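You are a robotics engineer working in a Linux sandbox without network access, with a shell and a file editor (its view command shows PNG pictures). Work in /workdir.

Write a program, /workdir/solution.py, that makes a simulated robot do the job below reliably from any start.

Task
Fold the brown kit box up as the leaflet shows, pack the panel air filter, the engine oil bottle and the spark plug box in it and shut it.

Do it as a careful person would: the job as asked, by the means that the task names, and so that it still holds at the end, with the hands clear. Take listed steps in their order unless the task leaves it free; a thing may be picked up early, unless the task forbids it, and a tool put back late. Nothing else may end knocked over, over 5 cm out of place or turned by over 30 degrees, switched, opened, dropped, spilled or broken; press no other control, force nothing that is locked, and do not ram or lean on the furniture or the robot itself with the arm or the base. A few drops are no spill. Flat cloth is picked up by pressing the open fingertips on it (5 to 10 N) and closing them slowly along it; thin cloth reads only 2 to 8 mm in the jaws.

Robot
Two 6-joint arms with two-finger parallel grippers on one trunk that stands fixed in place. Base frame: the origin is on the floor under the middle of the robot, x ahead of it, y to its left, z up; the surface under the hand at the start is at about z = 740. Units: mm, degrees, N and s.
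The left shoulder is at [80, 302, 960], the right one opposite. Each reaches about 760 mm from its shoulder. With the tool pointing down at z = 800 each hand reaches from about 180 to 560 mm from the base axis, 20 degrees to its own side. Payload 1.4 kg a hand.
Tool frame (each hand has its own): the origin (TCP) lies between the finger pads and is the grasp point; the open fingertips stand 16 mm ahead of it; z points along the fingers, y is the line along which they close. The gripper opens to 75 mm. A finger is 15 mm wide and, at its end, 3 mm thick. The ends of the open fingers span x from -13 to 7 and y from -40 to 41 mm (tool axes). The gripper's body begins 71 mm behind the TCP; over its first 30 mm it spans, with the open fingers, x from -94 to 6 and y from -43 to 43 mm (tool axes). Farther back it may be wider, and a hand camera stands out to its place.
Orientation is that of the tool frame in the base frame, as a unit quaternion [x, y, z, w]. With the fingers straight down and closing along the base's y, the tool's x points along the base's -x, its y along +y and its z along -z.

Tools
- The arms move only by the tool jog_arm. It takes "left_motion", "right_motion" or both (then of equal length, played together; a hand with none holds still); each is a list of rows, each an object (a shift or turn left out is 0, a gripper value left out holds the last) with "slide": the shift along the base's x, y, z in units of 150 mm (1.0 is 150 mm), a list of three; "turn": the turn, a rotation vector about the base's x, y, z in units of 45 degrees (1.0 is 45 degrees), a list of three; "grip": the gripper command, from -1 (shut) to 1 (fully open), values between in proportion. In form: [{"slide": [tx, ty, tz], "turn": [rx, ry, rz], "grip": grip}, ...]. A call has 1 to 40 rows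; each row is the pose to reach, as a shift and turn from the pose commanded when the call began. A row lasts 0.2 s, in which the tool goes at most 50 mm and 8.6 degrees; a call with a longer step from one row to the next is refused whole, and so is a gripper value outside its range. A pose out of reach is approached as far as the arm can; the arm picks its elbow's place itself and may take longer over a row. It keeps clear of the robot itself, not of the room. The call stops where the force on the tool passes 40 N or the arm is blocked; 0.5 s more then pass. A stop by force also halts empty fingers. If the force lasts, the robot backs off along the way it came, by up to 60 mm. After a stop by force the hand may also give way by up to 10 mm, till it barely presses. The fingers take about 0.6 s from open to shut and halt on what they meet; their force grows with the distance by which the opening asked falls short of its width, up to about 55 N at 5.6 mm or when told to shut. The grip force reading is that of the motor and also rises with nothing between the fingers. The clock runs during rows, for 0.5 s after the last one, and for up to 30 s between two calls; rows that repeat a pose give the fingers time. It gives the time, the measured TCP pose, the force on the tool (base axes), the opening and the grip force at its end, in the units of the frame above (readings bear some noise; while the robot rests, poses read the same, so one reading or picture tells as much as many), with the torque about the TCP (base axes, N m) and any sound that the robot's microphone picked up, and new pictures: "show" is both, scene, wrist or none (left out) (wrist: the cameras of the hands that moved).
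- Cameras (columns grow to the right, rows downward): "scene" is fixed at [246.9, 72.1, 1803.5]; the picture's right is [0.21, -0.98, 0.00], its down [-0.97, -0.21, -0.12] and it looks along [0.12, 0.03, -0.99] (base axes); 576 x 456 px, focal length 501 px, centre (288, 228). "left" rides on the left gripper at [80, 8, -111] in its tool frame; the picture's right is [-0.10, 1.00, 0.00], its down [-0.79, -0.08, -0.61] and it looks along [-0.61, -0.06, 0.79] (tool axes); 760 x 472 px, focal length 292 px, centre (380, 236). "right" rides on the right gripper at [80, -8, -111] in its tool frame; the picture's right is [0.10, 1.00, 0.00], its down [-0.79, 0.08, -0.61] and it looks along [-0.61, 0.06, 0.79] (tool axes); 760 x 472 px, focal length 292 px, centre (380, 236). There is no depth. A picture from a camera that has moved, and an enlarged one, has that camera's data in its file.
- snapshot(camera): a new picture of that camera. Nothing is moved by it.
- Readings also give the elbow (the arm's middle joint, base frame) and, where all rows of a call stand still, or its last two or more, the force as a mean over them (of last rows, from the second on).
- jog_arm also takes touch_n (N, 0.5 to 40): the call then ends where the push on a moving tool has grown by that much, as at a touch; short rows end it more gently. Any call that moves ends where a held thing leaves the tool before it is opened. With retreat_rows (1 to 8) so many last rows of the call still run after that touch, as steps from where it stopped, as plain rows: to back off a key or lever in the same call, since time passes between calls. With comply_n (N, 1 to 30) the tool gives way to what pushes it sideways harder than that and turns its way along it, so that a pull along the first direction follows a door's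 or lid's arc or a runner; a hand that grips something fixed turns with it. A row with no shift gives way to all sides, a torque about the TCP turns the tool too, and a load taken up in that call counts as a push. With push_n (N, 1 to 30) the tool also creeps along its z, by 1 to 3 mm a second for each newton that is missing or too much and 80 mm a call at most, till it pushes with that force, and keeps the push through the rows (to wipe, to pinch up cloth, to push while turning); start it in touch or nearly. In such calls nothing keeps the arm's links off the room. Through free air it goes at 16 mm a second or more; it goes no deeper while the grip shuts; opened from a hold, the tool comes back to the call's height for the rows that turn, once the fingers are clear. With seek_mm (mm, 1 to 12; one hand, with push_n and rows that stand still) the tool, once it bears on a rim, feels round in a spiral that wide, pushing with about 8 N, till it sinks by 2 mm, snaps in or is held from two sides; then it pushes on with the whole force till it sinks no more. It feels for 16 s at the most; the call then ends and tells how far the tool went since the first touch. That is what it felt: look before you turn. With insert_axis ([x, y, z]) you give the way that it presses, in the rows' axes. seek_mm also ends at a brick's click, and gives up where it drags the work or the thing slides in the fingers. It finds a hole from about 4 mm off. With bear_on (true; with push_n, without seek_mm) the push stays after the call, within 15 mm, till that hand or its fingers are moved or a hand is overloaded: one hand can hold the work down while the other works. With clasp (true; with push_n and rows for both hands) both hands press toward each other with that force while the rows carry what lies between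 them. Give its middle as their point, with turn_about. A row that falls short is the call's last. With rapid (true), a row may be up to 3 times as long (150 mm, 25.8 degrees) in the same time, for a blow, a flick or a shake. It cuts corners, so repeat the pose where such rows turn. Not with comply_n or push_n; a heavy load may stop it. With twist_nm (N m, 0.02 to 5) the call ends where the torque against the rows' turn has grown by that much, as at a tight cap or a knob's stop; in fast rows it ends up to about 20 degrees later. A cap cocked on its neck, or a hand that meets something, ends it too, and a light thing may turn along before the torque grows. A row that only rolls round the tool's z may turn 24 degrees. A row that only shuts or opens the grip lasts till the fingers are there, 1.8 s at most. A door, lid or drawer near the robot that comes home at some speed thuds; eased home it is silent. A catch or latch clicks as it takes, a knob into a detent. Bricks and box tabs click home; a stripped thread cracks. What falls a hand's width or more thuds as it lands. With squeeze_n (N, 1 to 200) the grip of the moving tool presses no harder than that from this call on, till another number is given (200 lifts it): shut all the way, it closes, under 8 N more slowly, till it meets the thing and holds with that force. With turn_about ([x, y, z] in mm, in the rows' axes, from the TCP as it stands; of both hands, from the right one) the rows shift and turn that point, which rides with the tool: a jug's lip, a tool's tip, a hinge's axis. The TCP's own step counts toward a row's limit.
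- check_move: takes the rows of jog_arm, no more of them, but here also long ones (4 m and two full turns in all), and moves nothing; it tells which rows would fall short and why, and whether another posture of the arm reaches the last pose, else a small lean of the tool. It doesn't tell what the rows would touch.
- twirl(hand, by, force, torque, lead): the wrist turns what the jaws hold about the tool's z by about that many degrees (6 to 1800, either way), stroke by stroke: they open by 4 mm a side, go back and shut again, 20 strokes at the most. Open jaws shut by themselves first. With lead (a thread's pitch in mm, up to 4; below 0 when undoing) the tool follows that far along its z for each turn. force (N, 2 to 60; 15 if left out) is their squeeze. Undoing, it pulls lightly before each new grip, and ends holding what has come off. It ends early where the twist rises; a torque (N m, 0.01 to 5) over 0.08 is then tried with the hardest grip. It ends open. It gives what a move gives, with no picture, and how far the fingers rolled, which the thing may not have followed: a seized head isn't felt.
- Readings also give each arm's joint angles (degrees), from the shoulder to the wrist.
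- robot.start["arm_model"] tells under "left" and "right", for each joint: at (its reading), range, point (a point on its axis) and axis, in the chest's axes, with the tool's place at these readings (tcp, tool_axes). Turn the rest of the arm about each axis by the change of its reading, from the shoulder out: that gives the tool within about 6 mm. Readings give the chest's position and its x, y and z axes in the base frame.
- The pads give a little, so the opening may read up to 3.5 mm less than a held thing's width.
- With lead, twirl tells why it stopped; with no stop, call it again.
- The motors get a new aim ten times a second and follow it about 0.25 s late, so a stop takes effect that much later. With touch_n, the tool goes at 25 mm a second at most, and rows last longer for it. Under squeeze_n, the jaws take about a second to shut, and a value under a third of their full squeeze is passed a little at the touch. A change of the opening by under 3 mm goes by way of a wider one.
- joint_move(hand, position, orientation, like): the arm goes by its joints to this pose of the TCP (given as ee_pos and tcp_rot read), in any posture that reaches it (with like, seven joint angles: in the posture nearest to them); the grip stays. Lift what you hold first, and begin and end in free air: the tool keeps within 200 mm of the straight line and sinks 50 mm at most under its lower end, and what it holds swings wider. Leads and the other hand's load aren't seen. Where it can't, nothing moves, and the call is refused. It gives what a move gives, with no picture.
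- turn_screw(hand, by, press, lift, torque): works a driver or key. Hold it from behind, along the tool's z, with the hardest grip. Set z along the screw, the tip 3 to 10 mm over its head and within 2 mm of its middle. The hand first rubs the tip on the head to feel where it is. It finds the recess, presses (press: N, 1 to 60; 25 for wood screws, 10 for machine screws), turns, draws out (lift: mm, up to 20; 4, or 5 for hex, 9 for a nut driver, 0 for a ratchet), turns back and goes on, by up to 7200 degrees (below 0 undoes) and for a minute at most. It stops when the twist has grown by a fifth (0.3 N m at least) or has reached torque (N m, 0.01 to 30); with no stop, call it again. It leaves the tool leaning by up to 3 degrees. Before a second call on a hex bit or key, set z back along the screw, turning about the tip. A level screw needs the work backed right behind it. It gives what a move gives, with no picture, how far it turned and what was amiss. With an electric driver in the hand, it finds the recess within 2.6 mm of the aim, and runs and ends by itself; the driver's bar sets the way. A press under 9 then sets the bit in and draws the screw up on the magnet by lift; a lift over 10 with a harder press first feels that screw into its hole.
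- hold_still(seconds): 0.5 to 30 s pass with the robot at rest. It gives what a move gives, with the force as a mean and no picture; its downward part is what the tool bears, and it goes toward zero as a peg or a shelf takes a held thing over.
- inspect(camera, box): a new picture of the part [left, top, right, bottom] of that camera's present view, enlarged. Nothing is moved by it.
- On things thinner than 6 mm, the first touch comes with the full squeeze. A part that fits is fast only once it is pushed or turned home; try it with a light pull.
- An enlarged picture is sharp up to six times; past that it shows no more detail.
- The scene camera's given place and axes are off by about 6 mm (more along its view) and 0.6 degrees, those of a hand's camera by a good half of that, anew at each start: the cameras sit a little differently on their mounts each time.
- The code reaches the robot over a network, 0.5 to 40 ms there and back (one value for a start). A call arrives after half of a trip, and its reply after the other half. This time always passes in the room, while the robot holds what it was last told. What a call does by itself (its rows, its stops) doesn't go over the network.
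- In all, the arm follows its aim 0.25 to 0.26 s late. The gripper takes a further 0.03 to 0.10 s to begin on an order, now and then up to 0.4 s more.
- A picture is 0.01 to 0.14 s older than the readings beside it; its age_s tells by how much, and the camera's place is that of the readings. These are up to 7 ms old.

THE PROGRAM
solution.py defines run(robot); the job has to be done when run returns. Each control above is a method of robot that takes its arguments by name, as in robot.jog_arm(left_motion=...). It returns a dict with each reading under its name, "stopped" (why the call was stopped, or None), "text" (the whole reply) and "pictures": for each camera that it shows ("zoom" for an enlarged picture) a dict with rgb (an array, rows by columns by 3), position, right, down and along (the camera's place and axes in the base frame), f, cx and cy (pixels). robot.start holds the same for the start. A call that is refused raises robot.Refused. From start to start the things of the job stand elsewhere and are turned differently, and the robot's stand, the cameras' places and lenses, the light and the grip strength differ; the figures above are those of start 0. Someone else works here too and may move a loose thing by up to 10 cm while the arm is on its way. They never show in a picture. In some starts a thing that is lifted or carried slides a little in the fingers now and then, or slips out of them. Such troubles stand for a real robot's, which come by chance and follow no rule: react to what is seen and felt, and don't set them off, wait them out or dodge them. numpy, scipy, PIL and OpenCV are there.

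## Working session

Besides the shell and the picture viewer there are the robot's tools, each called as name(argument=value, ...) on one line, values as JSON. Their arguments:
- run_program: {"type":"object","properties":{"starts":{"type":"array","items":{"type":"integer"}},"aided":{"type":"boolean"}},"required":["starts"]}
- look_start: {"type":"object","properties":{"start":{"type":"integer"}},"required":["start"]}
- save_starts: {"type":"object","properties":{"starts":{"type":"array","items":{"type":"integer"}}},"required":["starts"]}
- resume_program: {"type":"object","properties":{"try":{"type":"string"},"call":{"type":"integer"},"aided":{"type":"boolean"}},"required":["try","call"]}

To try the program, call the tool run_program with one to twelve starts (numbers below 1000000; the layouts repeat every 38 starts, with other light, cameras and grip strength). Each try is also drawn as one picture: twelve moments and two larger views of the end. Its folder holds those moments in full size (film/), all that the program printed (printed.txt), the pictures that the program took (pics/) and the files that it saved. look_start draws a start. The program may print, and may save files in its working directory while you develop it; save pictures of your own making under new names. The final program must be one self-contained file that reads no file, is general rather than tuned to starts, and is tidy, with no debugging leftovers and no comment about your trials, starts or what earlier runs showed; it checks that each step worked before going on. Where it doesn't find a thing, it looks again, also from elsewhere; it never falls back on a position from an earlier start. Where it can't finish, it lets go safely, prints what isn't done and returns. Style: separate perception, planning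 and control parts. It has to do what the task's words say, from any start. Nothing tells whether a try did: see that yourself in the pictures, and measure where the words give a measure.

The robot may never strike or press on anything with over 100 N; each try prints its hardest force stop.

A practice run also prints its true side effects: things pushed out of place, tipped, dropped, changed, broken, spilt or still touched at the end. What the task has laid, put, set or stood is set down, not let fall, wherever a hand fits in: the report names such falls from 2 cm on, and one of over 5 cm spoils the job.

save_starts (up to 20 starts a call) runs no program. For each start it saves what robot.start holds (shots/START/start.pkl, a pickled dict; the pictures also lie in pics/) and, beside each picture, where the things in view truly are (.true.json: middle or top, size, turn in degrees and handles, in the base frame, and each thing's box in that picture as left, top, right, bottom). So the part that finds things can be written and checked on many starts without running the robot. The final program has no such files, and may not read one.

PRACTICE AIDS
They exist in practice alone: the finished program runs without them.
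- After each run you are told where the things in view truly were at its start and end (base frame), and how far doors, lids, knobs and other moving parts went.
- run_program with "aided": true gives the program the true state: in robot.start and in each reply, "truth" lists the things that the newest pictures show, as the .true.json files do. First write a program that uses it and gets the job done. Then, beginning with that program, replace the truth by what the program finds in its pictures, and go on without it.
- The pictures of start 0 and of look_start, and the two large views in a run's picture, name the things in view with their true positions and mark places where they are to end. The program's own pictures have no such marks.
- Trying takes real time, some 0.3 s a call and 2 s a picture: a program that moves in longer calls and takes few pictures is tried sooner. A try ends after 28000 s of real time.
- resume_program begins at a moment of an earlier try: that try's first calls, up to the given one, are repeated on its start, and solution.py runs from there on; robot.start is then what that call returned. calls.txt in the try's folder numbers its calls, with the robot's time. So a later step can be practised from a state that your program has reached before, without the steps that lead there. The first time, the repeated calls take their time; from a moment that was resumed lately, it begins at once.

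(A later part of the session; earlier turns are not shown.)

```bash
cd /workdir && ./sm 113 | head -80 && cat runs/113_start7004/log.txt
```

```text
4941: lid=95 tuck=84 Lw=89 Rw=89  cl=4 rolls=2 tk=1  move the spark plug box aside: stopped in row 2 (left hand): the held thing left the tool; the commanded; pack the panel air filter: stopped in row 7 (left hand): the held thing left the tool; the commanded pos;OK;
5264: lid=94 tuck=85 Lw=89 Rw=89  cl=4 rolls=2 tk=1  move the spark plug box aside: the spark plug box has moved; pack the engine oil bottle: stopped in row 2 (right hand): the held thing left the tool; the commanded p;OK;
5390: lid=93 tuck=86 Lw=89 Rw=89  cl=4 rolls=2 tk=1 OK;
7003: lid=94 tuck=85 Lw=88 Rw=89  cl=4 rolls=2 tk=1 OK;
7004:  cl=0 rolls=8 tk=0  roll the left side wall over: stopped in row 1 (right hand): the force on the tool passed its limit at 4; roll the left side wall over: the side wall doesn't give way; roll the left side wall over: stopped in row 1 (left hand): the force on the tool passed its limit at 50; roll the left side wall over: stopped in row 1 (left hand): the force on the tool passed its limit at 47; roll the left side wall over: stopped in row 1 (left hand): the force on the tool passed its limit at 42; roll the left side wall over: stopped in row 1 (left hand): the force on the tool passed its limit at 52; roll the left side wall over: stopped in row 1 (left hand): the force on the tool passed its limit at 44;Stopped: could not roll the left side wall over. Not done: folding the box, packing the panel air filter,;
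7006: lid=94 tuck=85 Lw=89 Rw=89  cl=4 rolls=2 tk=1 OK;
7007: lid=95 tuck=84 Lw=89 Rw=89  cl=4 rolls=2 tk=1  move the engine oil bottle aside: stopped in row 2 (right hand): the held thing left the tool; the comma; pack the spark plug box: stopped in row 9 (left hand): the held thing left the tool; the commanded pose ;OK;
7008: lid=95 tuck=84 Lw=89 Rw=89  cl=4 rolls=2 tk=1 OK;
7011: lid=94 tuck=85 Lw=89 Rw=89  cl=4 rolls=2 tk=1 OK;
7013: lid=94 tuck=85 Lw=89 Rw=89  cl=4 rolls=2 tk=1 OK;
7017: lid=93 tuck=86 Lw=89 Rw=89  cl=4 rolls=2 tk=1 OK;
7019: lid=94 tuck=85 Lw=89 Rw=89  cl=4 rolls=2 tk=1 OK;
frame (5.1,1.3,-0.2) box (331.8,-93.6,-92.0) bench 385.0 425.0
61 50s move the panel air filter aside
 true (331.8,-93.6,-92.0) | err (0.0,-0.8,0.0) q0.93
80 70s move the engine oil bottle aside
 true (331.8,-93.6,-92.0) | err (-0.0,-0.6,0.0) q0.93
104 96s move the spark plug box aside
 true (331.8,-93.6,-92.0) | err (-0.1,-0.4,0.0) q0.92
128 123s slide the blank between the hands
 true (331.6,-79.7,-102.5) | err (0.1,-0.6,-0.1) q0.93
143 137s slide the blank between the hands
 true (387.9,2.0,-168.6) | err (0.6,-0.1,-0.1) q0.92
168 163s slide the blank between the hands
 true (386.1,2.3,-178.2) | err (0.8,0.0,-0.0) q0.92
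193 185s pry the front wall off the table
 true (386.1,2.4,-178.2) F=14 | err (0.5,-0.4,-0.1) q0.91
214 212s pry the lid off the table
 true (386.1,2.9,-178.2) F=14 lid=18 | err (0.5,-0.1,-0.1) q0.91
235 245s fold the back wall up
 true (388.7,11.3,-179.7) F=14 B=76 | err (0.3,-0.5,-0.0) q0.90
263 291s fold the front wall up
 true (389.2,11.5,-179.7) F=84 B=76 LFe=-5 RFe=-5 | err (1.9,-0.3,-0.0) q0.92
281 329s turn the box to face the robot
 true (425.7,-0.2,-90.3) F=81 B=73 LFe=-5 RFe=-5 | err (-0.2,-0.2,-0.0) Lw=4 Rw=3 q0.94
293 350s fold the left ears in
 true (424.9,0.1,-89.8) F=74 B=67 LFe=102 LBe=102 RFe=-5 | err (-0.0,-0.1,-0.2) q0.94
312 392s fold the right ears in
 true (424.1,0.2,-90.2) F=76 B=68 LFe=102 LBe=101 RFe=102 RBe=100 | err (0.2,0.2,-0.0) q0.94
331 436s roll the left side wall over
 change 0.01
Trying to roll the left side wall over: stopped in row 1 (right hand): the force on the tool passed its limit at 40 N (the readings are from after the stop); the commanded pose is now the measured one
 true (428.5,-2.2,-90.6) F=84 B=88 LFe=90 LBe=90 Lo=90 Lt=70 Li=108 RFe=101 RBe=97 | err (-0.2,0.2,-0.1) Lt=20 Li=-18 q0.96
372 495s roll the left side wall over
Trying to roll the left side wall over: the side wall doesn't give way
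 true (440.5,-7.9,-96.6) F=84 B=76 LFe=102 LBe=101 Lo=51 Lt=51 Li=48 RFe=97 RBe=94 | err (0.2,-0.3,0.1) LFe=-12 Lo=39 Lt=39 Li=42 q0.81
398 536s turn the box to face the robot
 true (424.1,-0.2,-89.9) F=84 B=72 LFe=102 LBe=101 Lo=51 Lt=51 Li=48 RFe=97 RBe=94 | err (-0.1,0.0,-0.1) LFe=-12 Lo=39 Lt=39 Li=42 q0.81
410 554s roll the left side wall over
Trying to roll the left side wall over: stopped in row 1 (left hand): the force on the tool passed its limit at 50 N (the readings are from after the stop); the commanded pose is now the measured one
 true (441.8,-7.2,-96.8) F=84 B=76 LFe=102 LBe=101 Lo=45 Lt=56 Li=42 RFe=96 RBe=94 | err (-0.1,-0.4,0.1) LFe=-12 Lo=45 Lt=34 Li=49 q0.80
 true (441.8,-7.2,-96.8) F=84 B=76 LFe=102 LBe=101 Lo=45 Lt=56 Li=42 RFe=96 RBe=94 | err (0.1,-0.4,0.1) LFe=-12 Lo=45 Lt=34 Li=49 q0.83
440 592s turn the box to face the robot
 true (426.0,-1.1,-90.1) F=84 B=73 LFe=102 LBe=101 Lo=45 Lt=56 Li=41 RFe=96 RBe=94 | err (0.2,-0.2,0.1) LFe=-12 Lo=45 Lt=34 Li=49 q0.82
452 615s roll the left side wall over
Trying to roll the left side wall over: stopped in row 1 (left hand): the force on the tool passed its limit at 47 N (the readings are from after the stop); the commanded pose is now the measured one
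 true (440.8,-11.8,-95.8) F=84 B=76 LFe=102 LBe=101 Lo=51 Lt=59 Li=41 RFe=96 RBe=96 | err (0.1,-0.3,0.1) LFe=-12 Lo=39 Lt=31 Li=49 q0.82
 true (440.8,-11.8,-95.8) F=84 B=76 LFe=102 LBe=101 Lo=51 Lt=59 Li=41 RFe=96 RBe=96 | err (0.0,-0.3,0.1) LFe=-12 Lo=39 Lt=31 Li=49 q0.83
482 654s turn the box to face the robot
 true (426.1,-2.6,-90.1) F=84 B=73 LFe=102 LBe=101 Lo=51 Lt=59 Li=40 RFe=96 RBe=96 | err (0.1,-0.2,-0.0) LFe=-12 Lo=39 Lt=31 Li=50 q0.81
494 676s roll the left side wall over
Trying to roll the left side wall over: stopped in row 1 (left hand): the force on the tool passed its limit at 42 N (the readings are from after the stop); the commanded pose is now the measured one
 true (441.0,-10.2,-97.4) F=84 B=76 LFe=101 LBe=101 Lo=41 Lt=61 Li=36 RFe=94 RBe=92 | err (-0.1,-0.1,0.2) LFe=-11 Lo=49 Lt=29 Li=55 q0.80
 true (441.0,-10.2,-97.4) F=84 B=76 LFe=101 LBe=101 Lo=41 Lt=61 Li=36 RFe=94 RBe=92 | err (0.1,-0.2,0.2) LFe=-11 Lo=49 Lt=29 Li=55 q0.82
524 714s turn the box to face the robot
 true (426.7,-0.8,-90.3) F=84 B=73 LFe=101 LBe=101 Lo=41 Lt=61 Li=35 RFe=94 RBe=92 | err (0.2,-0.0,-0.0) LFe=-11 Lo=49 Lt=29 Li=55 q0.80
536 734s roll the left side wall over
Trying to roll the left side wall over: stopped in row 1 (left hand): the force on the tool passed its limit at 52 N (the readings are from after the stop); the commanded pose is now the measured one
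 true (436.1,-11.8,-93.4) F=84 B=76 LFe=102 LBe=101 Lo=46 Lt=64 Li=35 RFe=95 RBe=98 | err (0.1,-0.1,0.0) LFe=-12 Lo=44 Lt=27 Li=55 q0.85
563 771s roll the left side wall over
Trying to roll the left side wall over: stopped in row 1 (left hand): the force on the tool passed its limit at 44 N (the readings are from after the stop); the commanded pose is now the measured one
 true (449.0,-21.6,-101.1) F=84 B=76 LFe=102 LBe=101 Lo=51 Lt=64 Li=35 RFe=92 RBe=92 | err (0.6,-0.2,0.2) LFe=-12 Lo=39 Lt=27 Li=55 q0.82
 true (449.0,-21.6,-101.1) F=84 B=76 LFe=102 LBe=101 Lo=51 Lt=64 Li=35 RFe=92 RBe=92 | err (0.6,-0.1,0.2) LFe=-12 Lo=39 Lt=27 Li=55 q0.84
593 810s turn the box to face the robot
 true (426.0,0.5,-90.1) F=84 B=74 LFe=102 LBe=101 Lo=51 Lt=63 Li=35 RFe=92 RBe=92 | err (0.0,-0.4,0.1) LFe=-12 Lo=39 Lt=27 Li=55 q0.80
605 831s roll the left side wall over
Stopped: could not roll the left side wall over. Not done: folding the box, packing the panel air filter, packing the engine oil bottle, packing the spark plug box, shutting the lid.
end call 605 clock 831 real 1267
```

```bash
cd /workdir && wc -l src/* && sed -n 325,510p src/h_skills.py
```

```text
  106 src/a_geometry.py
  148 src/b_arm.py
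  106 src/c_box.py
  220 src/d_see.py
  176 src/e_fit.py
  225 src/f_plan.py
  304 src/g_control.py
  623 src/h_skills.py
  115 src/i_job.py
 2023 total
        arms.swing(hand, pose(place=side.vector(far)) @ start.T)
        arms.move({hand: [Aim(pose(place=side.vector(near)) @ start.T, opening=0), start]})
        arms.move({hand: [ear_aim(side, end, angle, np.clip(angle / 15, 0, 1.5)) for angle in range(-10, 171, 15)]})
        arms.wait(6)

    if world.folds[hand + " back ear"] < EAR_IN:
        fold(1, (-10, 50, 65), (0, 30, 0))
        easing_off = [ear_aim(side, 1, angle) for angle in range(150, 59, -15)]
        arms.move({hand: easing_off + [side.aim((0, 150, 80), (30, 30))]})
    if world.folds[hand + " front ear"] < EAR_IN:
        fold(-1, (0, 0, 80), (0, 0, 45))
        way_back = ((150, 8), (130, 18), (110, 20), (90, 22), (90, 70))
        arms.move({hand: [raised(ear_aim(side, -1, angle).T, z) for angle, z in way_back]})
    pin.leave(90)


def wall_aim(side, angle, push=0):
    """Angles up to 90 raise the outer wall; the next 180 roll the inner wall over with the inner finger."""
    radius = np.interp(angle, (30, 90, 150, 195, 240, 265), (43, 37, 37, 43, 39, 30))
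    outer, rim, behind = min(angle, 90), angle - max(angle - 90, 0) / 2, np.interp(angle, (150, 200), (4, 1.4))
    place = arc(0, 93.2, WALL, outer) + arc(0, 0, 6.8, rim) + arc(0, 0, radius, angle, behind)
    opening = max(0, np.interp(angle, (110, 160), (0, 1)) * (np.interp(angle, (180, 230), (104, 95)) - place[1]))
    stance = np.interp(angle, (20, 130), (15, 34)), np.interp(angle, (20, 90, 170, 215), (58, 45, 15, 0))
    return side.aim(place, stance, (0, -opening / 2, 16), arc_force(angle, push), opening)


class Clamp:
    """A hand that grips the box on its own side and can tip it about the outermost edge there."""

    def __init__(self, world, hand, T, edge, point, press):
        self.arms, self.hand, self.side = world.arms, hand, Side(world.box, hand)
        self.T, self.edge, self.point, self.press = T, edge, apply(inv(T), self.side.point(point)), press

    def tipped(self, angle):
        return self.side.tipped(self.T, self.edge, angle)

    def against(self, force=(0, 0, 0)):
        return Aim(self.T, self.side.vector((0, 0.7 * force[1], -self.press)), self.point)

    def leave(self):
        self.arms.move({self.hand: self.T})
        self.arms.grip(self.hand, 36)
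        self.arms.move({self.hand: [raised(self.T, 48), raised(drawn_back(self.T, 40), 48)]})


def clamp_back_ear(world, hand):
    """Grips the back ear and with it draws the back wall upright."""
    arms, side, corner = world.arms, Side(world.box, hand), (59, 88, 0)

    def grip(wall, height=0, opening=None):
        T = hinge(side.point(corner), side.axes @ EY, 92 - wall) @ side.aim((24, 85, 16), (46, 0, -7)).T
        return Aim(raised(T, height), opening=opening)

    leaning = world.folds["back"] - 2
    arms.swing(hand, grip(80, 80).T)
    arms.move({hand: [grip(leaning + 8, 55, 40)] * 3 + [grip(leaning), grip(leaning, opening=10)]}, settle=1)
    arms.pinch(hand, "the back ear", squeeze=6)
    arms.move({hand: [*map(grip, np.linspace(leaning, 92, 5)[1:]), grip(92, -3), grip(92)]}, speed=50)
    arms.pinch(hand, "the back ear")
    return Clamp(world, hand, grip(87.5).T, 215, (59, 40, 0), 7)


def clamp_side_wall(world, hand):
    T = Side(world.box, hand).aim((0, 90, 36), (25, 0), (0, 0, 0)).T
    world.arms.swing(hand, drawn_back(T, 85))
    world.arms.move({hand: [Aim(drawn_back(T, 60), opening=50)] * 3 + [T]})
    world.arms.pinch(hand, "the side wall", squeeze=25)
    return Clamp(world, hand, T, 95, (0, 90, 36), 10)


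def right_front_wall(world, hand):
    """Pinches the front wall upright."""
    arms, side = world.arms, Side(world.box, hand)

    def grip(u, back=0, opening=None):
        return side.aim((u, 42, 30), (0, 35, 0, 90), (0, 0, 16 + back), opening=opening)

    arms.swing(hand, grip(-68, 90).T)
    arms.move({hand: [grip(-68, 65, 50)] * 3 + [grip(-68), grip(-63, opening=24), grip(-59, opening=8)]}, settle=1)
    arms.pinch(hand, "the front wall")
    arms.grip(hand, 40)
    arms.move({hand: grip(-59, 90)})


def seat_tabs(world, hand):
    """Pinches the double wall shut and strokes down it, which draws the inner wall's tabs into their slots."""
    arms, side = world.arms, Side(world.box, hand)

    def grip(z, pull=0):
        return side.aim((0, 89, z), (34, 0), force=(0, 0, -pull))

    for squeeze in (25, 32, 40):
        arms.pinch(hand, "the side wall")
        arms.move({hand: grip(33)})
        arms.grip(hand, 0, squeeze)
        with contextlib.suppress(Mishap):
            arms.move({hand: [grip(28, 10), grip(14, 18), grip(14, 4)]}, speed=50)
        arms.grip(hand, 20)
        if arms.clicks >= TABS:
            break
        arms.move({hand: grip(32)})
    arms.move({hand: side.aim((0, 89, 75), (20, 0))})


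def press_rim(world, hand):
    """Presses twice on the rim's inner edge, which levels it and sends the tabs fully home."""
    side = Side(world.box, hand)
    stages = ((75, 0), (60, 0), (59, 21), (59, 21), (60, 0), (75, 0))
    pressing = [side.aim((0, v, z), (20, 0, 0, -60), force=(0, 0, -force), opening=0)
                for v in (85, 82) for z, force in stages]
    world.arms.move({hand: pressing + [side.aim((-30, 120, 130), (22, 10, 0, -30))]}, speed=100)


def get_under_side_wall(world, hand, clamp):
    """Tips the box so that the fingertips get under the flat side wall."""
    arms, side = world.arms, Side(world.box, hand)
    arms.swing(hand, side.aim((0, 250, 60), (15, 58, -10)).T)
    before = world.snapshot(clamp.hand)
    arms.move({hand: side.aim((0, 240, 10), (15, 58, -10), opening=0), clamp.hand: clamp.tipped(6)}, settle=2)
    arms.move({hand: side.aim((0, 200, 10), (15, 58))})
    arms.move({clamp.hand: [clamp.T, clamp.against()]}, speed=60)
    if view_change(before, world.snapshot(clamp.hand)) > 0.04:
        raise Mishap("the box has turned in the grip")


def refold_side_wall(world, hand, clamp):
    """Stands up a side wall that has sprung half open, and slides the parted fingers down over its rim."""
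    arms, side = world.arms, Side(world.box, hand)

    def astride(z, lean, opening, out=0):
        return Aim(side.tipped(side.aim((0, 95, z), (34, lean), (0, opening / 2, 16)).T, 93.2, out), opening=opening)

    path = [astride(42, 22, 44, out) for out in np.linspace(100 - world.folds[hand + " outer"], 0, 5)]
    arms.swing(hand, drawn_back(path[0].T, 70))
    arms.move({hand: Aim(drawn_back(path[0].T, 40), opening=44), clamp.hand: clamp.against()}, settle=2)
    arms.move({hand: path}, speed=80)
    for stage in ((52, 30, 24), (50, 10, 22), (42, 0, 22), (34, 0, 22), (30, 0, 16)):
        arms.move({hand: astride(*stage)}, speed=60)
        if arms.lag(hand) > 18:
            raise Mishap("the side wall doesn't give way")


def roll_side_wall(world, hand, clamp):
    """Pushes the side wall up and over in sweeps, and checks after each that it has followed."""
    side = Side(world.box, hand)
    for angles in (range(15, 106, 15), (122, 135), (150, 165), (180, 195), (210,), (225, 240), (250, 260)):
        pushes = np.interp(angles, (15, 30, 90, 110, 180, 230), (0, 1.5, 1.5, 2.5, 3.5, 0))
        world.arms.move({hand: [wall_aim(side, angle, push) for angle, push in zip(angles, pushes)],
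                         clamp.hand: [clamp.against(force) for force in map(arc_force, angles, pushes)]}, speed=80)
        if world.arms.lag(hand) > 14:
            raise Mishap("the side wall doesn't give way")


def fold_side_wall(world, hand):
    """Raises a side wall, rolls it over the ears and locks it, while the other hand holds the box.

    The wall counts as locked once its tabs have clicked, or once it has been pressed home again while standing.
    """
    arms, stood, other_stands = world.arms, side_stands(world.folds, hand), side_stands(world.folds, other(hand))
    arms.clicks = 0
    world.locked.discard(hand)
    clamp = (clamp_side_wall if other_stands else clamp_back_ear)(world, other(hand))
    if world.folds[hand + " rim"] + world.folds[hand + " inner"] > 25:
        refold_side_wall(world, hand, clamp)
        world.folds |= sprung_side(hand)
    else:
        if not other_stands:
            arms.move({clamp.hand: clamp.against()})
            right_front_wall(world, hand)
        get_under_side_wall(world, hand, clamp)
        roll_side_wall(world, hand, clamp)
    seat_tabs(world, hand)
    press_rim(world, hand)
    if arms.clicks or stood:
        world.locked.add(hand)
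    clamp.leave()


# ======================================================================================================
# Control: the lid
# ======================================================================================================

HELD_GAPE = 90


def flap_aim(box, hand, flap, gape, angle, back=0, opening=None):
```

```bash
cd /workdir && cat src/i_job.py && grep -n "" runs/113_start7004/detail.txt | awk -F: '{print}' | sed -n '1,5p' && ls runs/113_start7004/film runs/113_start7004/pics | head -80
```

```text
# ======================================================================================================
# The job
# ======================================================================================================

class Step(NamedTuple):
    """A piece of work: what it does, the skill that does it, and the folds that it should leave."""
    name: str
    skill: object
    arguments: tuple = ()
    folds: dict = {}
    tries: int = 4


def wall_step(world):
    folds = world.folds
    for part in sorted(world.parts, key=lambda part: world.parts[part].pose[0, 3]):
        if (footprint(world.parts[part].corners()) & busy_cells(world.box, world.bench)).any():
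            return Step(f"move the {part.name} aside", park_part, (part,), tries=6)
    leeway = np.add((22, 6), np.multiply((3, 1.5), max(0, sum(world.slides.values()) - 3)))
    lid_is_low = folds["back"] < 25
    if lid_is_low and (apart(world.box, world.bench.crosswise) > leeway).any():
        return Step("slide the blank between the hands", slide_blank, tries=9)
    if apart(world.box, world.bench.crosswise)[1] > 40:
        raise Mishap("the box has been turned away with its walls only half up")
    if lid_is_low and folds["front"] < 9:
        return Step("pry the front wall off the table", pry_front_wall, folds={"front": 13}, tries=6)
    if folds["back"] + folds["lid"] < 10:
        return Step("pry the lid off the table", pry_lid, folds={"lid": 18, "back": 2}, tries=6)
    if folds["back"] < WALL_UP:
        return Step("fold the back wall up", fold_back_wall, folds={"back": 76, "lid": 0})
    return Step("fold the front wall up", fold_front_wall, folds={"front": 84})


def next_step(world):
    """The first step of the leaflet that isn't seen to be done."""
    folds = world.folds
    turned = apart(world.box, world.bench.crosswise)[1] > 30
    if min(folds["front"], folds["back"]) < (WALL_LEANING if turned else WALL_UP):
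        return wall_step(world)
    packed = len(world.locked) == len(HANDS) and not world.parts
    if packed and gape_of(folds) < SHUT_GAPE:
        return None
    if packed and gape_of(folds) < LOWERED_GAPE:
        return Step("tuck the flap in and shut the lid", tuck_in, folds={"lid": 95, "tuck": 84})
    if (apart(world.box, world.bench.facing) > (18, 6)).any():
        return Step("turn the box to face the robot", carry_box, tries=6)
    for hand in HANDS:
        ears = {hand + " front ear": 102, hand + " back ear": 101}
        if min(folds[ear] for ear in ears) < EAR_IN and not side_stands(folds, hand):
            return Step(f"fold the {hand} ears in", fold_ears, (hand,), {**ears, "front": 75, "back": 69})
    for hand in HANDS:
        if not side_stands(folds, hand) or hand not in world.locked:
            squared = {**square_side(hand), "front": 85, "back": 86}
            return Step(f"roll the {hand} side wall over", fold_side_wall, (hand,), squared, tries=7)
    for part in world.parts:
        return Step(f"pack the {part.name}", pack_part, (part,), tries=6)
    return Step("fold the wings in and lower the lid", lower_lid,
                folds={"lid": 59, "tuck": 39, "left wing": 87, "right wing": 87})


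def prepare(world):
    for _ in range(3):
        if world.calibrate():
            break
    world.survey(PARTS)
    things = [apply(world.box, at_height(OUTLINE))] + [seen.corners() for seen in world.parts.values()]
    world.table = map_table([world.snapshot(name) for name in CAMERAS], things)
    world.bench = plan_bench(world.table)


def attempt(world, name, action, *arguments):
    """Tells whether an action went through. After a mishap the hands let go and withdraw."""
    try:
        action(world, *arguments)
        world.arms.rest()
    except (Mishap, ValueError, cv2.error) as mishap:  # the latter two come of a picture that can't be fitted
        print(f"Trying to {name}: {mishap}")
        world.arms.withdraw()
        return False
    return True


def review(world, step):
    world.look(step.folds)
    if step.skill in (park_part, pack_part):
        world.survey(list(world.parts))


def work(world):
    """Takes one step after the other, and looks after each what has come of it."""
    tries = collections.Counter()
    while step := next_step(world):
        tries[step.name] += 1
        if tries[step.name] > step.tries:
            raise Mishap(f"could not {step.name}")
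        attempt(world, step.name, step.skill, *step.arguments)
        if not any(attempt(world, "look at the work", review, step) for _ in range(2)):
            raise Mishap(f"lost sight of the work after trying to {step.name}")


def left_undone(world):
    folding = ["folding the box"] if len(world.locked) < len(HANDS) else []
    packing = [f"packing the {part.name}" for part in PARTS if part in world.parts or part not in world.brought]
    return ", ".join(folding + packing + ["shutting the lid"])


def run(robot):
    world = World(robot)
    try:
        prepare(world)
        work(world)
        print("The box is folded, packed and shut.")
    except Exception as trouble:  # whatever the cause, the hands have to let go
        print(f"Stopped: {trouble}. Not done: {left_undone(world)}.")
        world.arms.withdraw()
1:7 calibrate_arm SW l[-1 48 142]F[3 -4 1]o0.0 x=327 y=-94 z=741 yaw=-92 air[264 256 750]151t0 oil[401 -337 752]-144t0 plug[424 191 752]-59t0
2:8 calibrate_arm l[-2 47 142]F[2 -3 1]o0.0 
3:10 calibrate_arm SW l[-11 20 145]F[1 -2 2]o0.0 
4:11 calibrate_arm l[-10 20 146]F[-2 3 0]o0.0 
5:13 calibrate_arm SW l[26 52 146]F[3 -4 0]o0.0 
runs/113_start7004/film:
00_0s.png
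01_29s.png
02_51s.png
03_98s.png
04_140s.png
05_196s.png
06_272s.png
07_385s.png
08_506s.png
09_625s.png
10_730s.png
11_832s.png

runs/113_start7004/pics:
000_left.json
000_left.png
000_right.json
000_right.png
000_scene.json
000_scene.png
006_scene.json
006_scene.png
007_zoom.json
007_zoom.png
010_left.json
010_left.png
014_left.json
014_left.png
017_left.json
017_left.png
021_left.json
021_left.png
024_left.json
024_left.png
028_left.json
028_left.png
031_left.json
031_left.png
035_left.json
035_left.png
038_right.json
038_right.png
042_right.json
042_right.png
045_right.json
045_right.png
049_right.json
049_right.png
052_right.json
052_right.png
056_right.json
056_right.png
059_right.json
059_right.png
063_right.json
063_right.png
064_scene.json
064_scene.png
065_zoom.json
065_zoom.png
066_zoom.json
066_zoom.png
067_zoom.json
067_zoom.png
068_scene.json
068_scene.png
069_left.json
069_left.png
070_right.json
070_right.png
074_left.json
074_left.png
088_zoom.json
088_zoom.png
089_zoom.json
089_zoom.png
090_zoom.json
090_zoom.png
091_zoom.json
```

```bash
cd /workdir && cat src/g_control.py
```

```text
# ======================================================================================================
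# Control: moving the arms and looking
# ======================================================================================================

class Mishap(Exception):
    """A step could not go on as planned."""


class Arms:
    """Moves the soft arms along paths of aims, making up for their sag, their friction and the forces asked."""

    def __init__(self, robot):
        self.robot, self.reply, self.clicks = robot, robot.start, 0
        self.model, self.command, self.goal, self.lead = {}, {}, {}, {}
        for hand in HANDS:
            self.model[hand] = ArmModel(hand, inv(self.reading(hand)) @ camera_pose(robot.start["pictures"][hand]))
            self.rebase(hand, 75)

    def reading(self, hand):
        return pose(Rotation.from_quat(self.reply[hand + "_tcp_rot"]).as_matrix(), self.reply[hand + "_ee_pos"])

    def joints(self, hand):
        q = inverse(hand, self.reading(hand))
        return np.delete(self.reply[hand + "_joint angles"], 2) if q is None else q

    def force(self, hand):
        return np.array(self.reply.get(hand + "_mean force", self.reply[hand + "_wrist_force"]))

    def opening(self, hand):
        return self.reply[hand + "_opening"]

    def where(self, hand):
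        return self.model[hand].tool(self.joints(hand))

    def lag(self, hand):
        return apart(self.where(hand), self.goal[hand].T)[0]

    def rebase(self, hand, opening):
        """Starts afresh from where the arm has come to rest. A push that lasts stays part of its command."""
        q, push = self.joints(hand), -np.r_[self.force(hand), np.multiply(self.reply[hand + "_ft_torque"], 1000)]
        give = joint_torques(hand, q, push) * MOTOR_GIVE * (np.linalg.norm(push[:3]) > 7)
        self.command[hand], self.goal[hand] = forward(hand, q + give), Aim(self.where(hand), opening=opening)
        self.lead[hand] = q, np.zeros(6)

    def recover(self):
        """A stop leaves both arms commanded to where they are."""
        for hand in HANDS:
            self.rebase(hand, self.goal[hand].opening)

    def at_rest(self, hand):
        return apart(self.goal[hand].T, REST[hand]).max() < 20

    def order(self, hand, aim):
        """The pose to command so that the tool gets to its aim."""
        q = self.model[hand].joints(aim.T)
        if q is None:
            raise Mishap(f"a place is out of the {hand} hand's reach")
        before, lead = self.lead[hand]
        lead = np.clip(lead + 2 * (q - before), -DEAD_BAND, DEAD_BAND)
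        self.lead[hand] = q, lead
        return forward(hand, q + lead + joint_torques(hand, q, aim.wrench) * (MOTOR_GIVE + LINK_GIVE))

    def call(self, control, **arguments):
        try:
            self.reply = control(**arguments)
        except self.robot.Refused as refusal:
            raise Mishap(refusal) from refusal
        self.clicks += str(self.reply.get("heard")).count("click")
        return self.reply["stopped"]

    def swing(self, hand, T):
        """A long move through free air: by the joints, or in a straight line where the robot finds no such way."""
        command, opening = self.order(hand, Aim(T)), self.goal[hand].opening
        if opening == 0 and self.opening(hand) > 1.5:
            raise Mishap(f"the {hand} hand has caught hold of something")
        try:
            stop = self.call(self.robot.joint_move, hand=hand, position=command[:3, 3].tolist(),
                             orientation=Rotation.from_matrix(command[:3, :3]).as_quat().tolist(),
                             like=np.insert(self.lead[hand][0], 2, 0).tolist())
        except Mishap:
            self.move({hand: T})
            return
        if stop:
            self.recover()
            raise Mishap(stop)
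        self.command[hand], self.goal[hand] = command, Aim(T, opening=opening)

    def rest(self):
        for hand in HANDS:
            if not self.at_rest(hand):
                self.swing(hand, REST[hand])
            if self.goal[hand].opening > 0:
                self.grip(hand, 0)

    def move(self, paths, speed=150.0, settle=0, carrying=False):
        """Moves each hand through its aim or list of aims; the lists of two hands are played in step."""
        rows = self.interpolate(paths, min(speed / 5, 42))
        rows = {hand: aims + aims[-1:] * settle for hand, aims in rows.items()}
        while all(rows.values()):
            done, stop = self.play({hand: aims[:40] for hand, aims in rows.items()})
            rows = {hand: aims[done:] for hand, aims in rows.items()}
            if stop:
                nearly_there = "out of reach" in stop and max(map(self.lag, rows)) < 8
                self.recover()
                if not nearly_there and (carrying or "left the tool" not in stop):
                    raise Mishap(stop)
                for hand, aims in rows.items():
                    aims[:0] = [self.goal[hand].toward(aim, t) for aim in aims[:1] for t in (0.25, 0.5, 0.75)]

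    def interpolate(self, paths, step):
        rows = {hand: [self.goal[hand]] for hand in paths}
        for aims in zip(*(path if isinstance(path, list) else [path] for path in paths.values())):
            legs = [(done[-1], aim if isinstance(aim, Aim) else Aim(aim)) for done, aim in zip(rows.values(), aims)]
            count = max(start.rows_to(end, step) for start, end in legs)
            for done, (start, end) in zip(rows.values(), legs):
                done += [start.toward(end, (k + 1) / count) for k in range(count)]
        return {hand: done[1:] for hand, done in rows.items()}

    def play(self, rows):
        """One call of jog_arm. Gives the number of rows done and why it stopped, if it did."""
        orders = {hand: [self.order(hand, aim) for aim in aims] for hand, aims in rows.items()}
        motions = {hand + "_motion": [{"slide": ((T - self.command[hand])[:3, 3] / 150).tolist(),
                                       "turn": (log_rot((T @ inv(self.command[hand]))[:3, :3]) * 4 / np.pi).tolist(),
                                       "grip": aim.opening / 37.5 - 1} for T, aim in zip(orders[hand], aims)]
                   for hand, aims in rows.items()}
        stop = self.call(self.robot.jog_arm, **motions)
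        last_row = re.search(r"row (\d+)", stop or "")
        for hand, aims in rows.items():
            done = int(last_row[1]) if last_row else len(aims)
            self.command[hand], self.goal[hand] = orders[hand][done - 1], aims[done - 1]
        return done, stop or next((key for key in self.reply if "out of reach" in key), None)

    def grip(self, hand, opening, squeeze=200):
        """The row is repeated, since the fingers are sometimes late."""
        rows = [{"grip": opening / 37.5 - 1}] * 4
        stop = self.call(self.robot.jog_arm, squeeze_n=squeeze, **{hand + "_motion": rows})
        self.goal[hand].opening = opening
        if stop:
            self.recover()

    def pinch(self, hand, what, squeeze=200, widths=(1.2, 16)):
        self.grip(hand, 0, squeeze)
        if self.opening(hand) > widths[1]:
            self.wait(1)
        if not widths[0] < self.opening(hand) < widths[1]:
            raise Mishap(f"the {hand} hand missed {what}")

    def wait(self, seconds):
        self.call(self.robot.hold_still, seconds=seconds)

    def feel_table(self, poses):
        """Lowers the fingertips from just above the given poses; tells how much higher than there the table is."""
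        self.move({hand: raised(T, 3) for hand, T in poses.items()}, speed=40)
        free, levels = {hand: self.force(hand)[2] for hand in poses}, {}
        for depth in (2.5, 4.5, 7):
            feeling = [hand for hand in poses if hand not in levels]
            if feeling:
                self.move({hand: raised(poses[hand], -depth) for hand in feeling}, speed=20)
            for hand in feeling:
                push, height = self.force(hand)[2] - free[hand], self.where(hand)[2, 3] - poses[hand][2, 3]
                if push > 3.5 or height + depth > 1.8 or depth == 7:
                    levels[hand] = height + 0.08 * push
        return levels

    def withdraw(self):
        """Lets go of whatever the hands hold and takes them back the way their fingers point, then up and away."""
        for hand in HANDS:
            if not self.at_rest(hand):
                for back, up in ((0, 0), (50, 10), (0, 90), (0, 100)):
                    T = raised(drawn_back(self.where(hand), back), up)
                    with contextlib.suppress(Mishap):
                        self.move({hand: Aim(T, opening=min(self.opening(hand) + 10, 75))}, speed=100, settle=1)
        with contextlib.suppress(Mishap):
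            self.rest()


class World:
    """What is known of the box, the parts and the table, and the looks that keep it up to date."""
    CALIBRATION_VIEWS = ((15, 0, 0), (15, 0, 70), (15, 0, -70), (30, 50, 0), (30, -50, 30), (40, 0, 90), (40, 0, -90))

    def __init__(self, robot):
        self.robot, self.arms = robot, Arms(robot)
        self.lenses = {name: (data["f"], np.array([data["cx"], data["cy"]]))
                       for name, data in robot.start["pictures"].items()}
        self.scene = camera_pose(robot.start["pictures"]["scene"])
        self.box, self.folds, self.table, self.bench = None, dict.fromkeys(CREASES, 0.0), None, None
        self.parts, self.brought, self.locked, self.slides = {}, set(), set(), collections.Counter()

    def camera(self, name):
        return self.scene if name == "scene" else self.arms.where(name) @ self.arms.model[name].mount

    def snapshot(self, name):
        return Picture(self.robot.snapshot(camera=name)["pictures"][name], self.camera(name))

    def zoom(self, name, points):
        """An enlarged picture that takes in the given points."""
        camera, (f, centre) = self.camera(name), self.lenses[name]
        seen = apply(inv(camera), points)
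        pixels = seen[:, :2] / np.maximum(seen[:, 2:], 1) * f + centre
        low = np.clip(pixels.min(0) - 12, 0, 2 * centre - 40)
        high = np.clip(pixels.max(0) + 12, low + 40, 2 * centre)
        reply = self.robot.inspect(camera=name, box=np.r_[low, high].astype(int).tolist())
        return Picture(reply["pictures"]["zoom"], camera)

    def locate_blank(self):
        self.arms.rest()
        for name in CAMERAS:
            blank = search_blank(self.snapshot(name), range(0, 360, 4))
            picture = self.zoom("scene", apply(blank, at_height(OUTLINE)))
            blank = fit_blank(picture, blank, (25, 12, 8, 4))
            if blank is not None:
                return blank, picture
        raise Mishap("the flat blank isn't seen")

    def calibrate(self):
        """Uses the flat blank as a gauge for the scene camera and both arms. Tells whether it lay still."""
        self.box, picture = self.locate_blank()
        scene = fit_camera(picture, self.box, (6, 3), spread=(6, 6, 12, 0.6, 0.6, 0.6))
        self.scene = self.scene if scene is None else scene
        for hand in HANDS:
            self.calibrate_arm(hand)
        shift = -np.mean([model.x[:3] for model in self.arms.model.values()], axis=0) * [1, 1, 0]
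        self.scene, gauge = pose(place=shift) @ self.scene, pose(place=shift) @ self.box
        for hand, model in self.arms.model.items():
            model.set(np.r_[model.x[:3] + shift, model.x[3:]])
            self.arms.rebase(hand, 0)
        self.box = self.locate_blank()[0]
        return apart(self.box, gauge).max() < 1.5

    def calibrate_arm(self, hand):
        model, views = self.arms.model[hand], []
        for view in self.CALIBRATION_VIEWS + (None,):
            try:
                self.arms.swing(hand, viewing_pose(model, apply(self.box, [0, 40, 0]), *view) if view else REST[hand])
            except Mishap:
                continue
            self.arms.wait(0.7)
            picture = self.snapshot(hand)
            if not views:
                rough = search_blank(picture, yaw_of(self.box) + np.arange(-12, 13, 3))
                picture.camera = self.box @ inv(rough) @ picture.camera
            camera = fit_camera(picture, self.box, (40, 25, 12, 6, 3) if view else (6, 3))
            if camera is not None:
                views.append((self.arms.joints(hand), camera))
                model.learn(views)
        if len(views) < 5:
            raise Mishap(f"the {hand} camera saw too little of the blank")

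    def look(self, expected):
        """Clears the view and measures the box. Looks again, more widely, where it has moved or is badly seen."""
        self.arms.rest()
        for margin in (0, 40, 120, 40):
            corners = np.vstack(panel_corners(self.box, self.folds | expected) + panel_corners(self.box, self.folds))
            corners += margin * unit(corners - corners.mean(0)) * [1, 1, 0]
            pictures = [self.zoom(name, corners) for name in CAMERAS]
            box, folds, seen = fit_box(pictures, self.table, self.box, self.folds, expected)
            if seen > 0.45:
                self.box, shift = box, apart(box, self.box)[0]
                if shift < 15:
                    self.folds |= {name: folds[name] for name in CREASES if name in expected or self.folds[name]}
                    return
        raise Mishap("the box isn't seen standing on the table")

    def note_on_table(self, part, pictures):
        """Notes where a part lies outside the box. Tells whether the pictures show that."""
        sightings = [seen for seen in (find_part(picture, part) for picture in pictures)
                     if seen and (abs(apply(inv(self.box), seen.pose[:3, 3])[:2]) > (95, 62)).any()]
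        if part in self.parts and any(apart(seen.pose, self.parts[part].pose)[0] < 15 for seen in sightings):
            sightings.append(self.parts[part]._replace(misfit=3))
        if sightings:
            self.parts[part] = min(sightings, key=lambda seen: seen.misfit)
        return bool(sightings)

    def note_packed(self, part, cameras):
        """Strikes a part off the list if one of these cameras sees it in the box. Tells whether one does."""
        around = apply(self.box, MOUTH.reshape(-1, 3) * (2, 2, 1))
        packed = part in self.brought and any(lies_in_box(self.zoom(name, around), part, self.box) for name in cameras)
        if packed:
            del self.parts[part]
        return packed

    def survey(self, parts):
        """Finds these parts: with the hands at rest, or else by taking their cameras round."""
        self.arms.rest()
        halves = [self.zoom("scene", at_height([(x, y * s) for x in (200, 800) for y in (-90, 620)], TABLE))
                  for s in (1, -1)]
        for part in parts:
            if not (self.note_on_table(part, halves) or self.note_packed(part, CAMERAS)):
                self.seek(part)

    def seek(self, part):
        """Looks for a part where it was last seen, in the box, and then all over the table."""
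        places = [self.parts[part].pose[:2, 3].clip((300, -360), (700, 360))] if part in self.parts else []
        for x, y in places + [self.box[:2, 3]] + list(itertools.product((350, 620), (330, -330))):
            hand = HANDS[int(y < 0)]
            self.arms.grip(hand, 75)
            self.arms.swing(hand, viewing_pose(self.arms.model[hand], [x, y, TABLE], 5, distance=400))
            found = self.note_on_table(part, [self.snapshot(hand)]) or self.note_packed(part, [hand, "scene"])
            self.arms.rest()
            if found:
                return
        raise Mishap(f"the {part.name} isn't seen")
```

```bash
cd /workdir && awk '$1>=331 && $1<=440' runs/113_start7004/detail.txt | cut -c1-260
```

```text
332 clamp_back_ear SW r[29 85 103]F[2 -2 0]o0.0 
333 clamp_back_ear r[33 84 31]F[3 -2 -1]o10.1 
334 clamp_back_ear r[33 84 30]F[0 0 0]o2.7 RBe=97
335 clamp_back_ear r[24 84 16]F[-1 -1 0]o2.7 B=92
336 clamp_back_ear r[24 84 16]F[-2 1 0]o2.0 
337 fold_side_wall r[24 86 17]F[2 -1 -8]o2.0 B=88
338 right_front_wall SW l[-68 93 103]F[3 0 0]o0.0 r[24 86 17]F[1 -1 -8]o2.0 
339 right_front_wall l[-60 42 30]F[2 0 -3]o9.0 r[24 86 17]F[2 0 -7]o2.0 F=84
340 right_front_wall l[-59 42 30]F[2 -1 -1]o2.3 r[24 86 17]F[2 -1 -8]o2.0 F=90
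341 right_front_wall l[-58 42 30]F[2 -1 -1]o40.2 r[24 86 17]F[1 -1 -8]o2.0 F=84
342 right_front_wall l[-59 93 103]F[0 -1 2]o40.2 r[24 86 17]F[1 -2 -7]o2.0 
343 get_under_side_wall SW l[-1 250 60]F[1 1 -3]o40.2 r[24 86 17]F[2 -2 -8]o2.0 
345 get_under_side_wall l[-1 241 7]F[1 0 -1]o0.0 r[24 91 30]F[-2 2 0]o2.0 Ro=2 B=83 RBe=95 x=421 y=-3 z=756 yaw=-92 tilt=6
346 get_under_side_wall l[1 200 10]F[1 0 -3]o0.0 r[24 91 30]F[-1 1 0]o2.0 
347 get_under_side_wall l[1 200 10]F[2 0 -2]o0.0 r[24 87 17]F[-1 0 -7]o2.0 Li=4 Lt=5 Lo=8 B=88 x=424 y=-1 z=742 tilt=0
349 roll_side_wall l[-2 84 103]F[0 -1 0]o0.0 r[24 85 16]F[2 -4 -8]o2.0 Li=7 Lt=8 Lo=91
350 roll_side_wall l[-2 71 89]F[3 -1 -3]o17.9 r[25 84 17]F[0 -3 -7]o2.0 Li=13 Lt=32 RBe=97
351 roll_side_wall l[0 73 69]F[1 0 -2]o52.3 r[25 86 17]F[0 -1 -7]o2.0 Lt=60
352 roll_side_wall l[-1 72 50]F[1 0 -5]o56.2 r[26 87 17]F[-1 0 -6]o2.0 Li=19 Lt=83 LFe=110 F=86
353 roll_side_wall l[0 73 43]F[2 -2 -5]o48.4 r[25 87 17]F[0 1 -6]o2.0 Li=50 Lt=67 LFe=106 LBe=104
354 roll_side_wall l[3 79 30]F[0 0 -4]o29.2 r[25 86 17]F[1 -2 -4]o2.0 Li=52 Lt=95 LFe=93 LBe=94
355 roll_side_wall l[3 84 31]F[-1 1 -4]o16.8 r[25 87 17]F[1 -2 -6]o2.0 Li=84 Lt=81 F=84 y=-3
356 seat_tabs l[2 84 31]F[2 -3 -5]o12.5 r[25 87 17]F[0 -2 -5]o2.0 Li=101 Lt=71 LBe=92
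357 seat_tabs l[1 87 32]F[1 -2 0]o8.6 r[27 86 19]F[1 -2 -1]o2.0 Li=108 LFe=90 LBe=90 yaw=-90
358 withdraw l[1 87 31]F[-1 0 -1]o18.3 r[27 86 19]F[2 -1 -1]o2.0 
359 withdraw l[-28 87 82]F[-2 1 1]o28.5 r[27 86 19]F[2 -1 0]o2.0 
360 withdraw l[-27 88 172]F[0 0 1]o38.6 r[27 86 19]F[2 -1 0]o2.0 
361 withdraw l[-27 87 272]F[2 -1 3]o48.4 r[27 86 19]F[1 -1 0]o2.0 
362 withdraw l[-27 87 272]F[2 -2 2]o48.4 r[27 86 19]F[1 -1 0]o12.1 
363 withdraw l[-27 87 272]F[2 -1 1]o48.4 r[-10 83 64]F[-2 2 1]o21.8 
364 withdraw l[-27 87 272]F[1 -1 2]o48.4 r[-10 85 154]F[-1 1 0]o32.0 
365 withdraw l[-27 87 272]F[2 -1 1]o48.4 r[-13 87 252]F[2 -2 1]o41.7 
366 rest SW r[-13 87 252]F[0 0 1]o41.7 
367 rest l[-187 358 258]F[0 0 0]o0.0 r[-13 87 252]F[0 0 1]o41.7 
368 rest SW 
369 rest r[-184 360 258]F[0 0 0]o0.0 
373 clamp_back_ear SW r[28 85 103]F[3 -3 0]o0.0 
374 clamp_back_ear r[27 85 19]F[-1 1 0]o9.0 
375 clamp_back_ear r[27 84 19]F[-1 1 -1]o2.7 
376 clamp_back_ear r[26 83 18]F[-2 1 0]o2.7 B=90 x=422
377 clamp_back_ear r[26 83 18]F[0 0 0]o2.0 
378 refold_side_wall SW l[-38 114 101]F[0 -1 -1]o0.0 r[26 83 18]F[-1 1 1]o2.0 
379 refold_side_wall l[-22 101 81]F[2 -1 -1]o43.7 r[27 86 19]F[2 -1 -9]o2.0 Li=63 Lt=47 Lo=51 LFe=88 B=85
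380 refold_side_wall l[12 78 61]F[12 -10 -25]o43.7 r[31 97 20]F[-1 -5 -7]o2.3 Li=13 Lt=101 LFe=95 RBe=95 x=438 y=-14 yaw=-97
381 refold_side_wall l[13 87 65]F[0 -2 -4]o24.2 r[31 97 19]F[-1 -6 -6]o2.3 Li=41 Lt=76 Lo=55 LFe=104 LBe=100
382 refold_side_wall l[12 84 60]F[2 -4 -7]o22.2 r[31 97 19]F[-1 -5 -6]o2.3 
383 refold_side_wall l[13 85 57]F[10 -5 -26]o21.4 r[31 97 19]F[-2 -5 -4]o2.3 Li=62 Lt=57 Lo=59 LFe=113 LBe=110
384 withdraw l[14 87 62]F[6 -3 -8]o31.6 r[30 97 19]F[-1 -6 -5]o2.3 Li=64 Lt=55 Lo=61 LFe=122 LBe=119
385 withdraw l[-17 87 110]F[-1 0 3]o41.3 r[29 92 18]F[0 -4 -7]o2.0 Li=48 Lt=51 Lo=51 LFe=102 x=436 y=-8
386 withdraw l[-18 88 200]F[0 0 2]o51.1 r[29 92 18]F[0 -4 -6]o2.0 
387 withdraw l[-18 89 298]F[-2 1 -2]o61.2 r[29 92 18]F[0 -3 -7]o2.0 LBe=101
388 withdraw l[-18 89 298]F[-1 2 -2]o61.2 r[30 93 17]F[1 -1 -1]o12.1 Ro=0 RFe=97 B=76
389 withdraw l[-18 89 298]F[-1 1 -1]o61.2 r[-2 86 65]F[-2 1 1]o21.8 
390 withdraw l[-18 89 298]F[-1 2 -1]o61.2 r[-1 87 155]F[0 -2 2]o32.0 
391 withdraw l[-18 89 298]F[-1 1 0]o61.2 r[-2 87 254]F[1 -1 2]o41.7 
392 rest SW r[-2 87 255]F[0 0 1]o41.7 
393 rest l[-194 359 258]F[-1 0 -1]o0.0 r[-2 87 255]F[0 0 1]o41.7 
394 rest SW 
395 rest r[-185 360 259]F[0 1 0]o0.0 
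399 carry_box SW r[-67 39 110]F[3 -2 0]o0.0 
400 carry_box r[-66 41 90]F[0 0 -2]o60.1 
401 carry_box r[-61 40 28]F[1 0 -2]o60.1 
402 carry_box r[-62 40 27]F[1 -1 -1]o2.3 
403 carry_box r[-73 41 30]F[-1 1 1]o2.0 B=73 x=420 y=0 yaw=-90
404 carry_box r[-63 40 30]F[-2 1 1]o50.3 
405 carry_box r[-68 39 119]F[0 0 2]o50.3 
406 rest SW 
407 rest r[-187 360 258]F[0 -1 0]o0.0 
411 clamp_back_ear SW r[29 85 104]F[3 -3 0]o0.0 
412 clamp_back_ear r[32 86 28]F[1 0 0]o10.1 
413 clamp_back_ear r[32 86 28]F[1 -1 0]o2.7 RBe=97
414 clamp_back_ear r[24 85 16]F[0 0 1]o2.7 RFe=100 B=92 y=-2
415 clamp_back_ear r[23 85 16]F[-2 1 0]o2.0 
416 refold_side_wall SW l[-39 114 102]F[1 0 -1]o0.0 r[23 85 16]F[-2 1 0]o2.0 
417 refold_side_wall l[-22 102 81]F[2 -1 -1]o44.5 r[23 86 17]F[3 -2 -8]o2.0 y=0 z=746 tilt=4
418 refold_side_wall l[11 88 54]F[5 -9 -14]o44.5 r[29 97 19]F[-2 -6 -6]o2.3 Li=13 Lt=106 Lo=35 LFe=81 RFe=97 B=89 RBe=94 x=436 y=-13 z=743 yaw=-96 tilt=1
419 refold_side_wall l[10 90 61]F[-3 -2 -2]o24.2 r[27 95 18]F[-1 -6 -5]o2.3 Li=44 Lt=81 LFe=104 LBe=104 x=434 y=-10
420 refold_side_wall l[8 86 59]F[5 -5 -12]o21.4 r[27 94 17]F[-1 -4 -4]o2.3 Li=54 Lt=70 Lo=41 LFe=126 LBe=129
421 refold_side_wall l[10 87 55]F[12 -5 -30]o21.1 r[27 94 17]F[-2 -5 -4]o2.3 Li=59 Lt=65 Lo=43 LFe=135 LBe=137
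422 refold_side_wall l[15 86 61]F[7 -2 -14]o21.4 r[31 95 19]F[-1 -1 0]o2.0 Li=62 Lt=62 LFe=138 LBe=141 x=437
423 withdraw l[15 89 63]F[4 -2 -4]o31.6 r[31 96 20]F[-1 -2 -1]o2.0 
424 withdraw l[-20 88 111]F[-2 2 1]o41.7 r[31 95 20]F[0 -1 0]o2.0 Li=42 Lt=56 LFe=102 y=-8
425 withdraw l[-23 90 197]F[-1 0 2]o51.5 r[30 94 19]F[-1 0 -1]o2.0 
426 withdraw l[-28 90 294]F[0 1 0]o61.6 r[30 94 19]F[-2 -1 -1]o2.0 LBe=101
427 withdraw l[-28 90 294]F[-1 0 0]o61.6 r[28 93 18]F[-3 2 2]o12.1 B=76 z=741
428 withdraw l[-28 90 294]F[0 1 1]o61.6 r[-10 87 63]F[-2 1 2]o21.8 
429 withdraw l[-28 90 294]F[-1 1 -1]o61.6 r[-14 86 150]F[-2 2 -1]o32.0 
430 withdraw l[-28 90 294]F[-1 0 0]o61.6 r[-20 84 251]F[-1 1 -1]o42.1 
431 rest SW r[-20 84 251]F[-1 1 -2]o42.1 
432 rest l[-184 359 258]F[-1 -1 -1]o0.0 r[-20 84 250]F[-1 0 0]o42.1 
433 rest SW Lo=45
434 rest r[-184 359 258]F[0 0 -1]o0.0 
```

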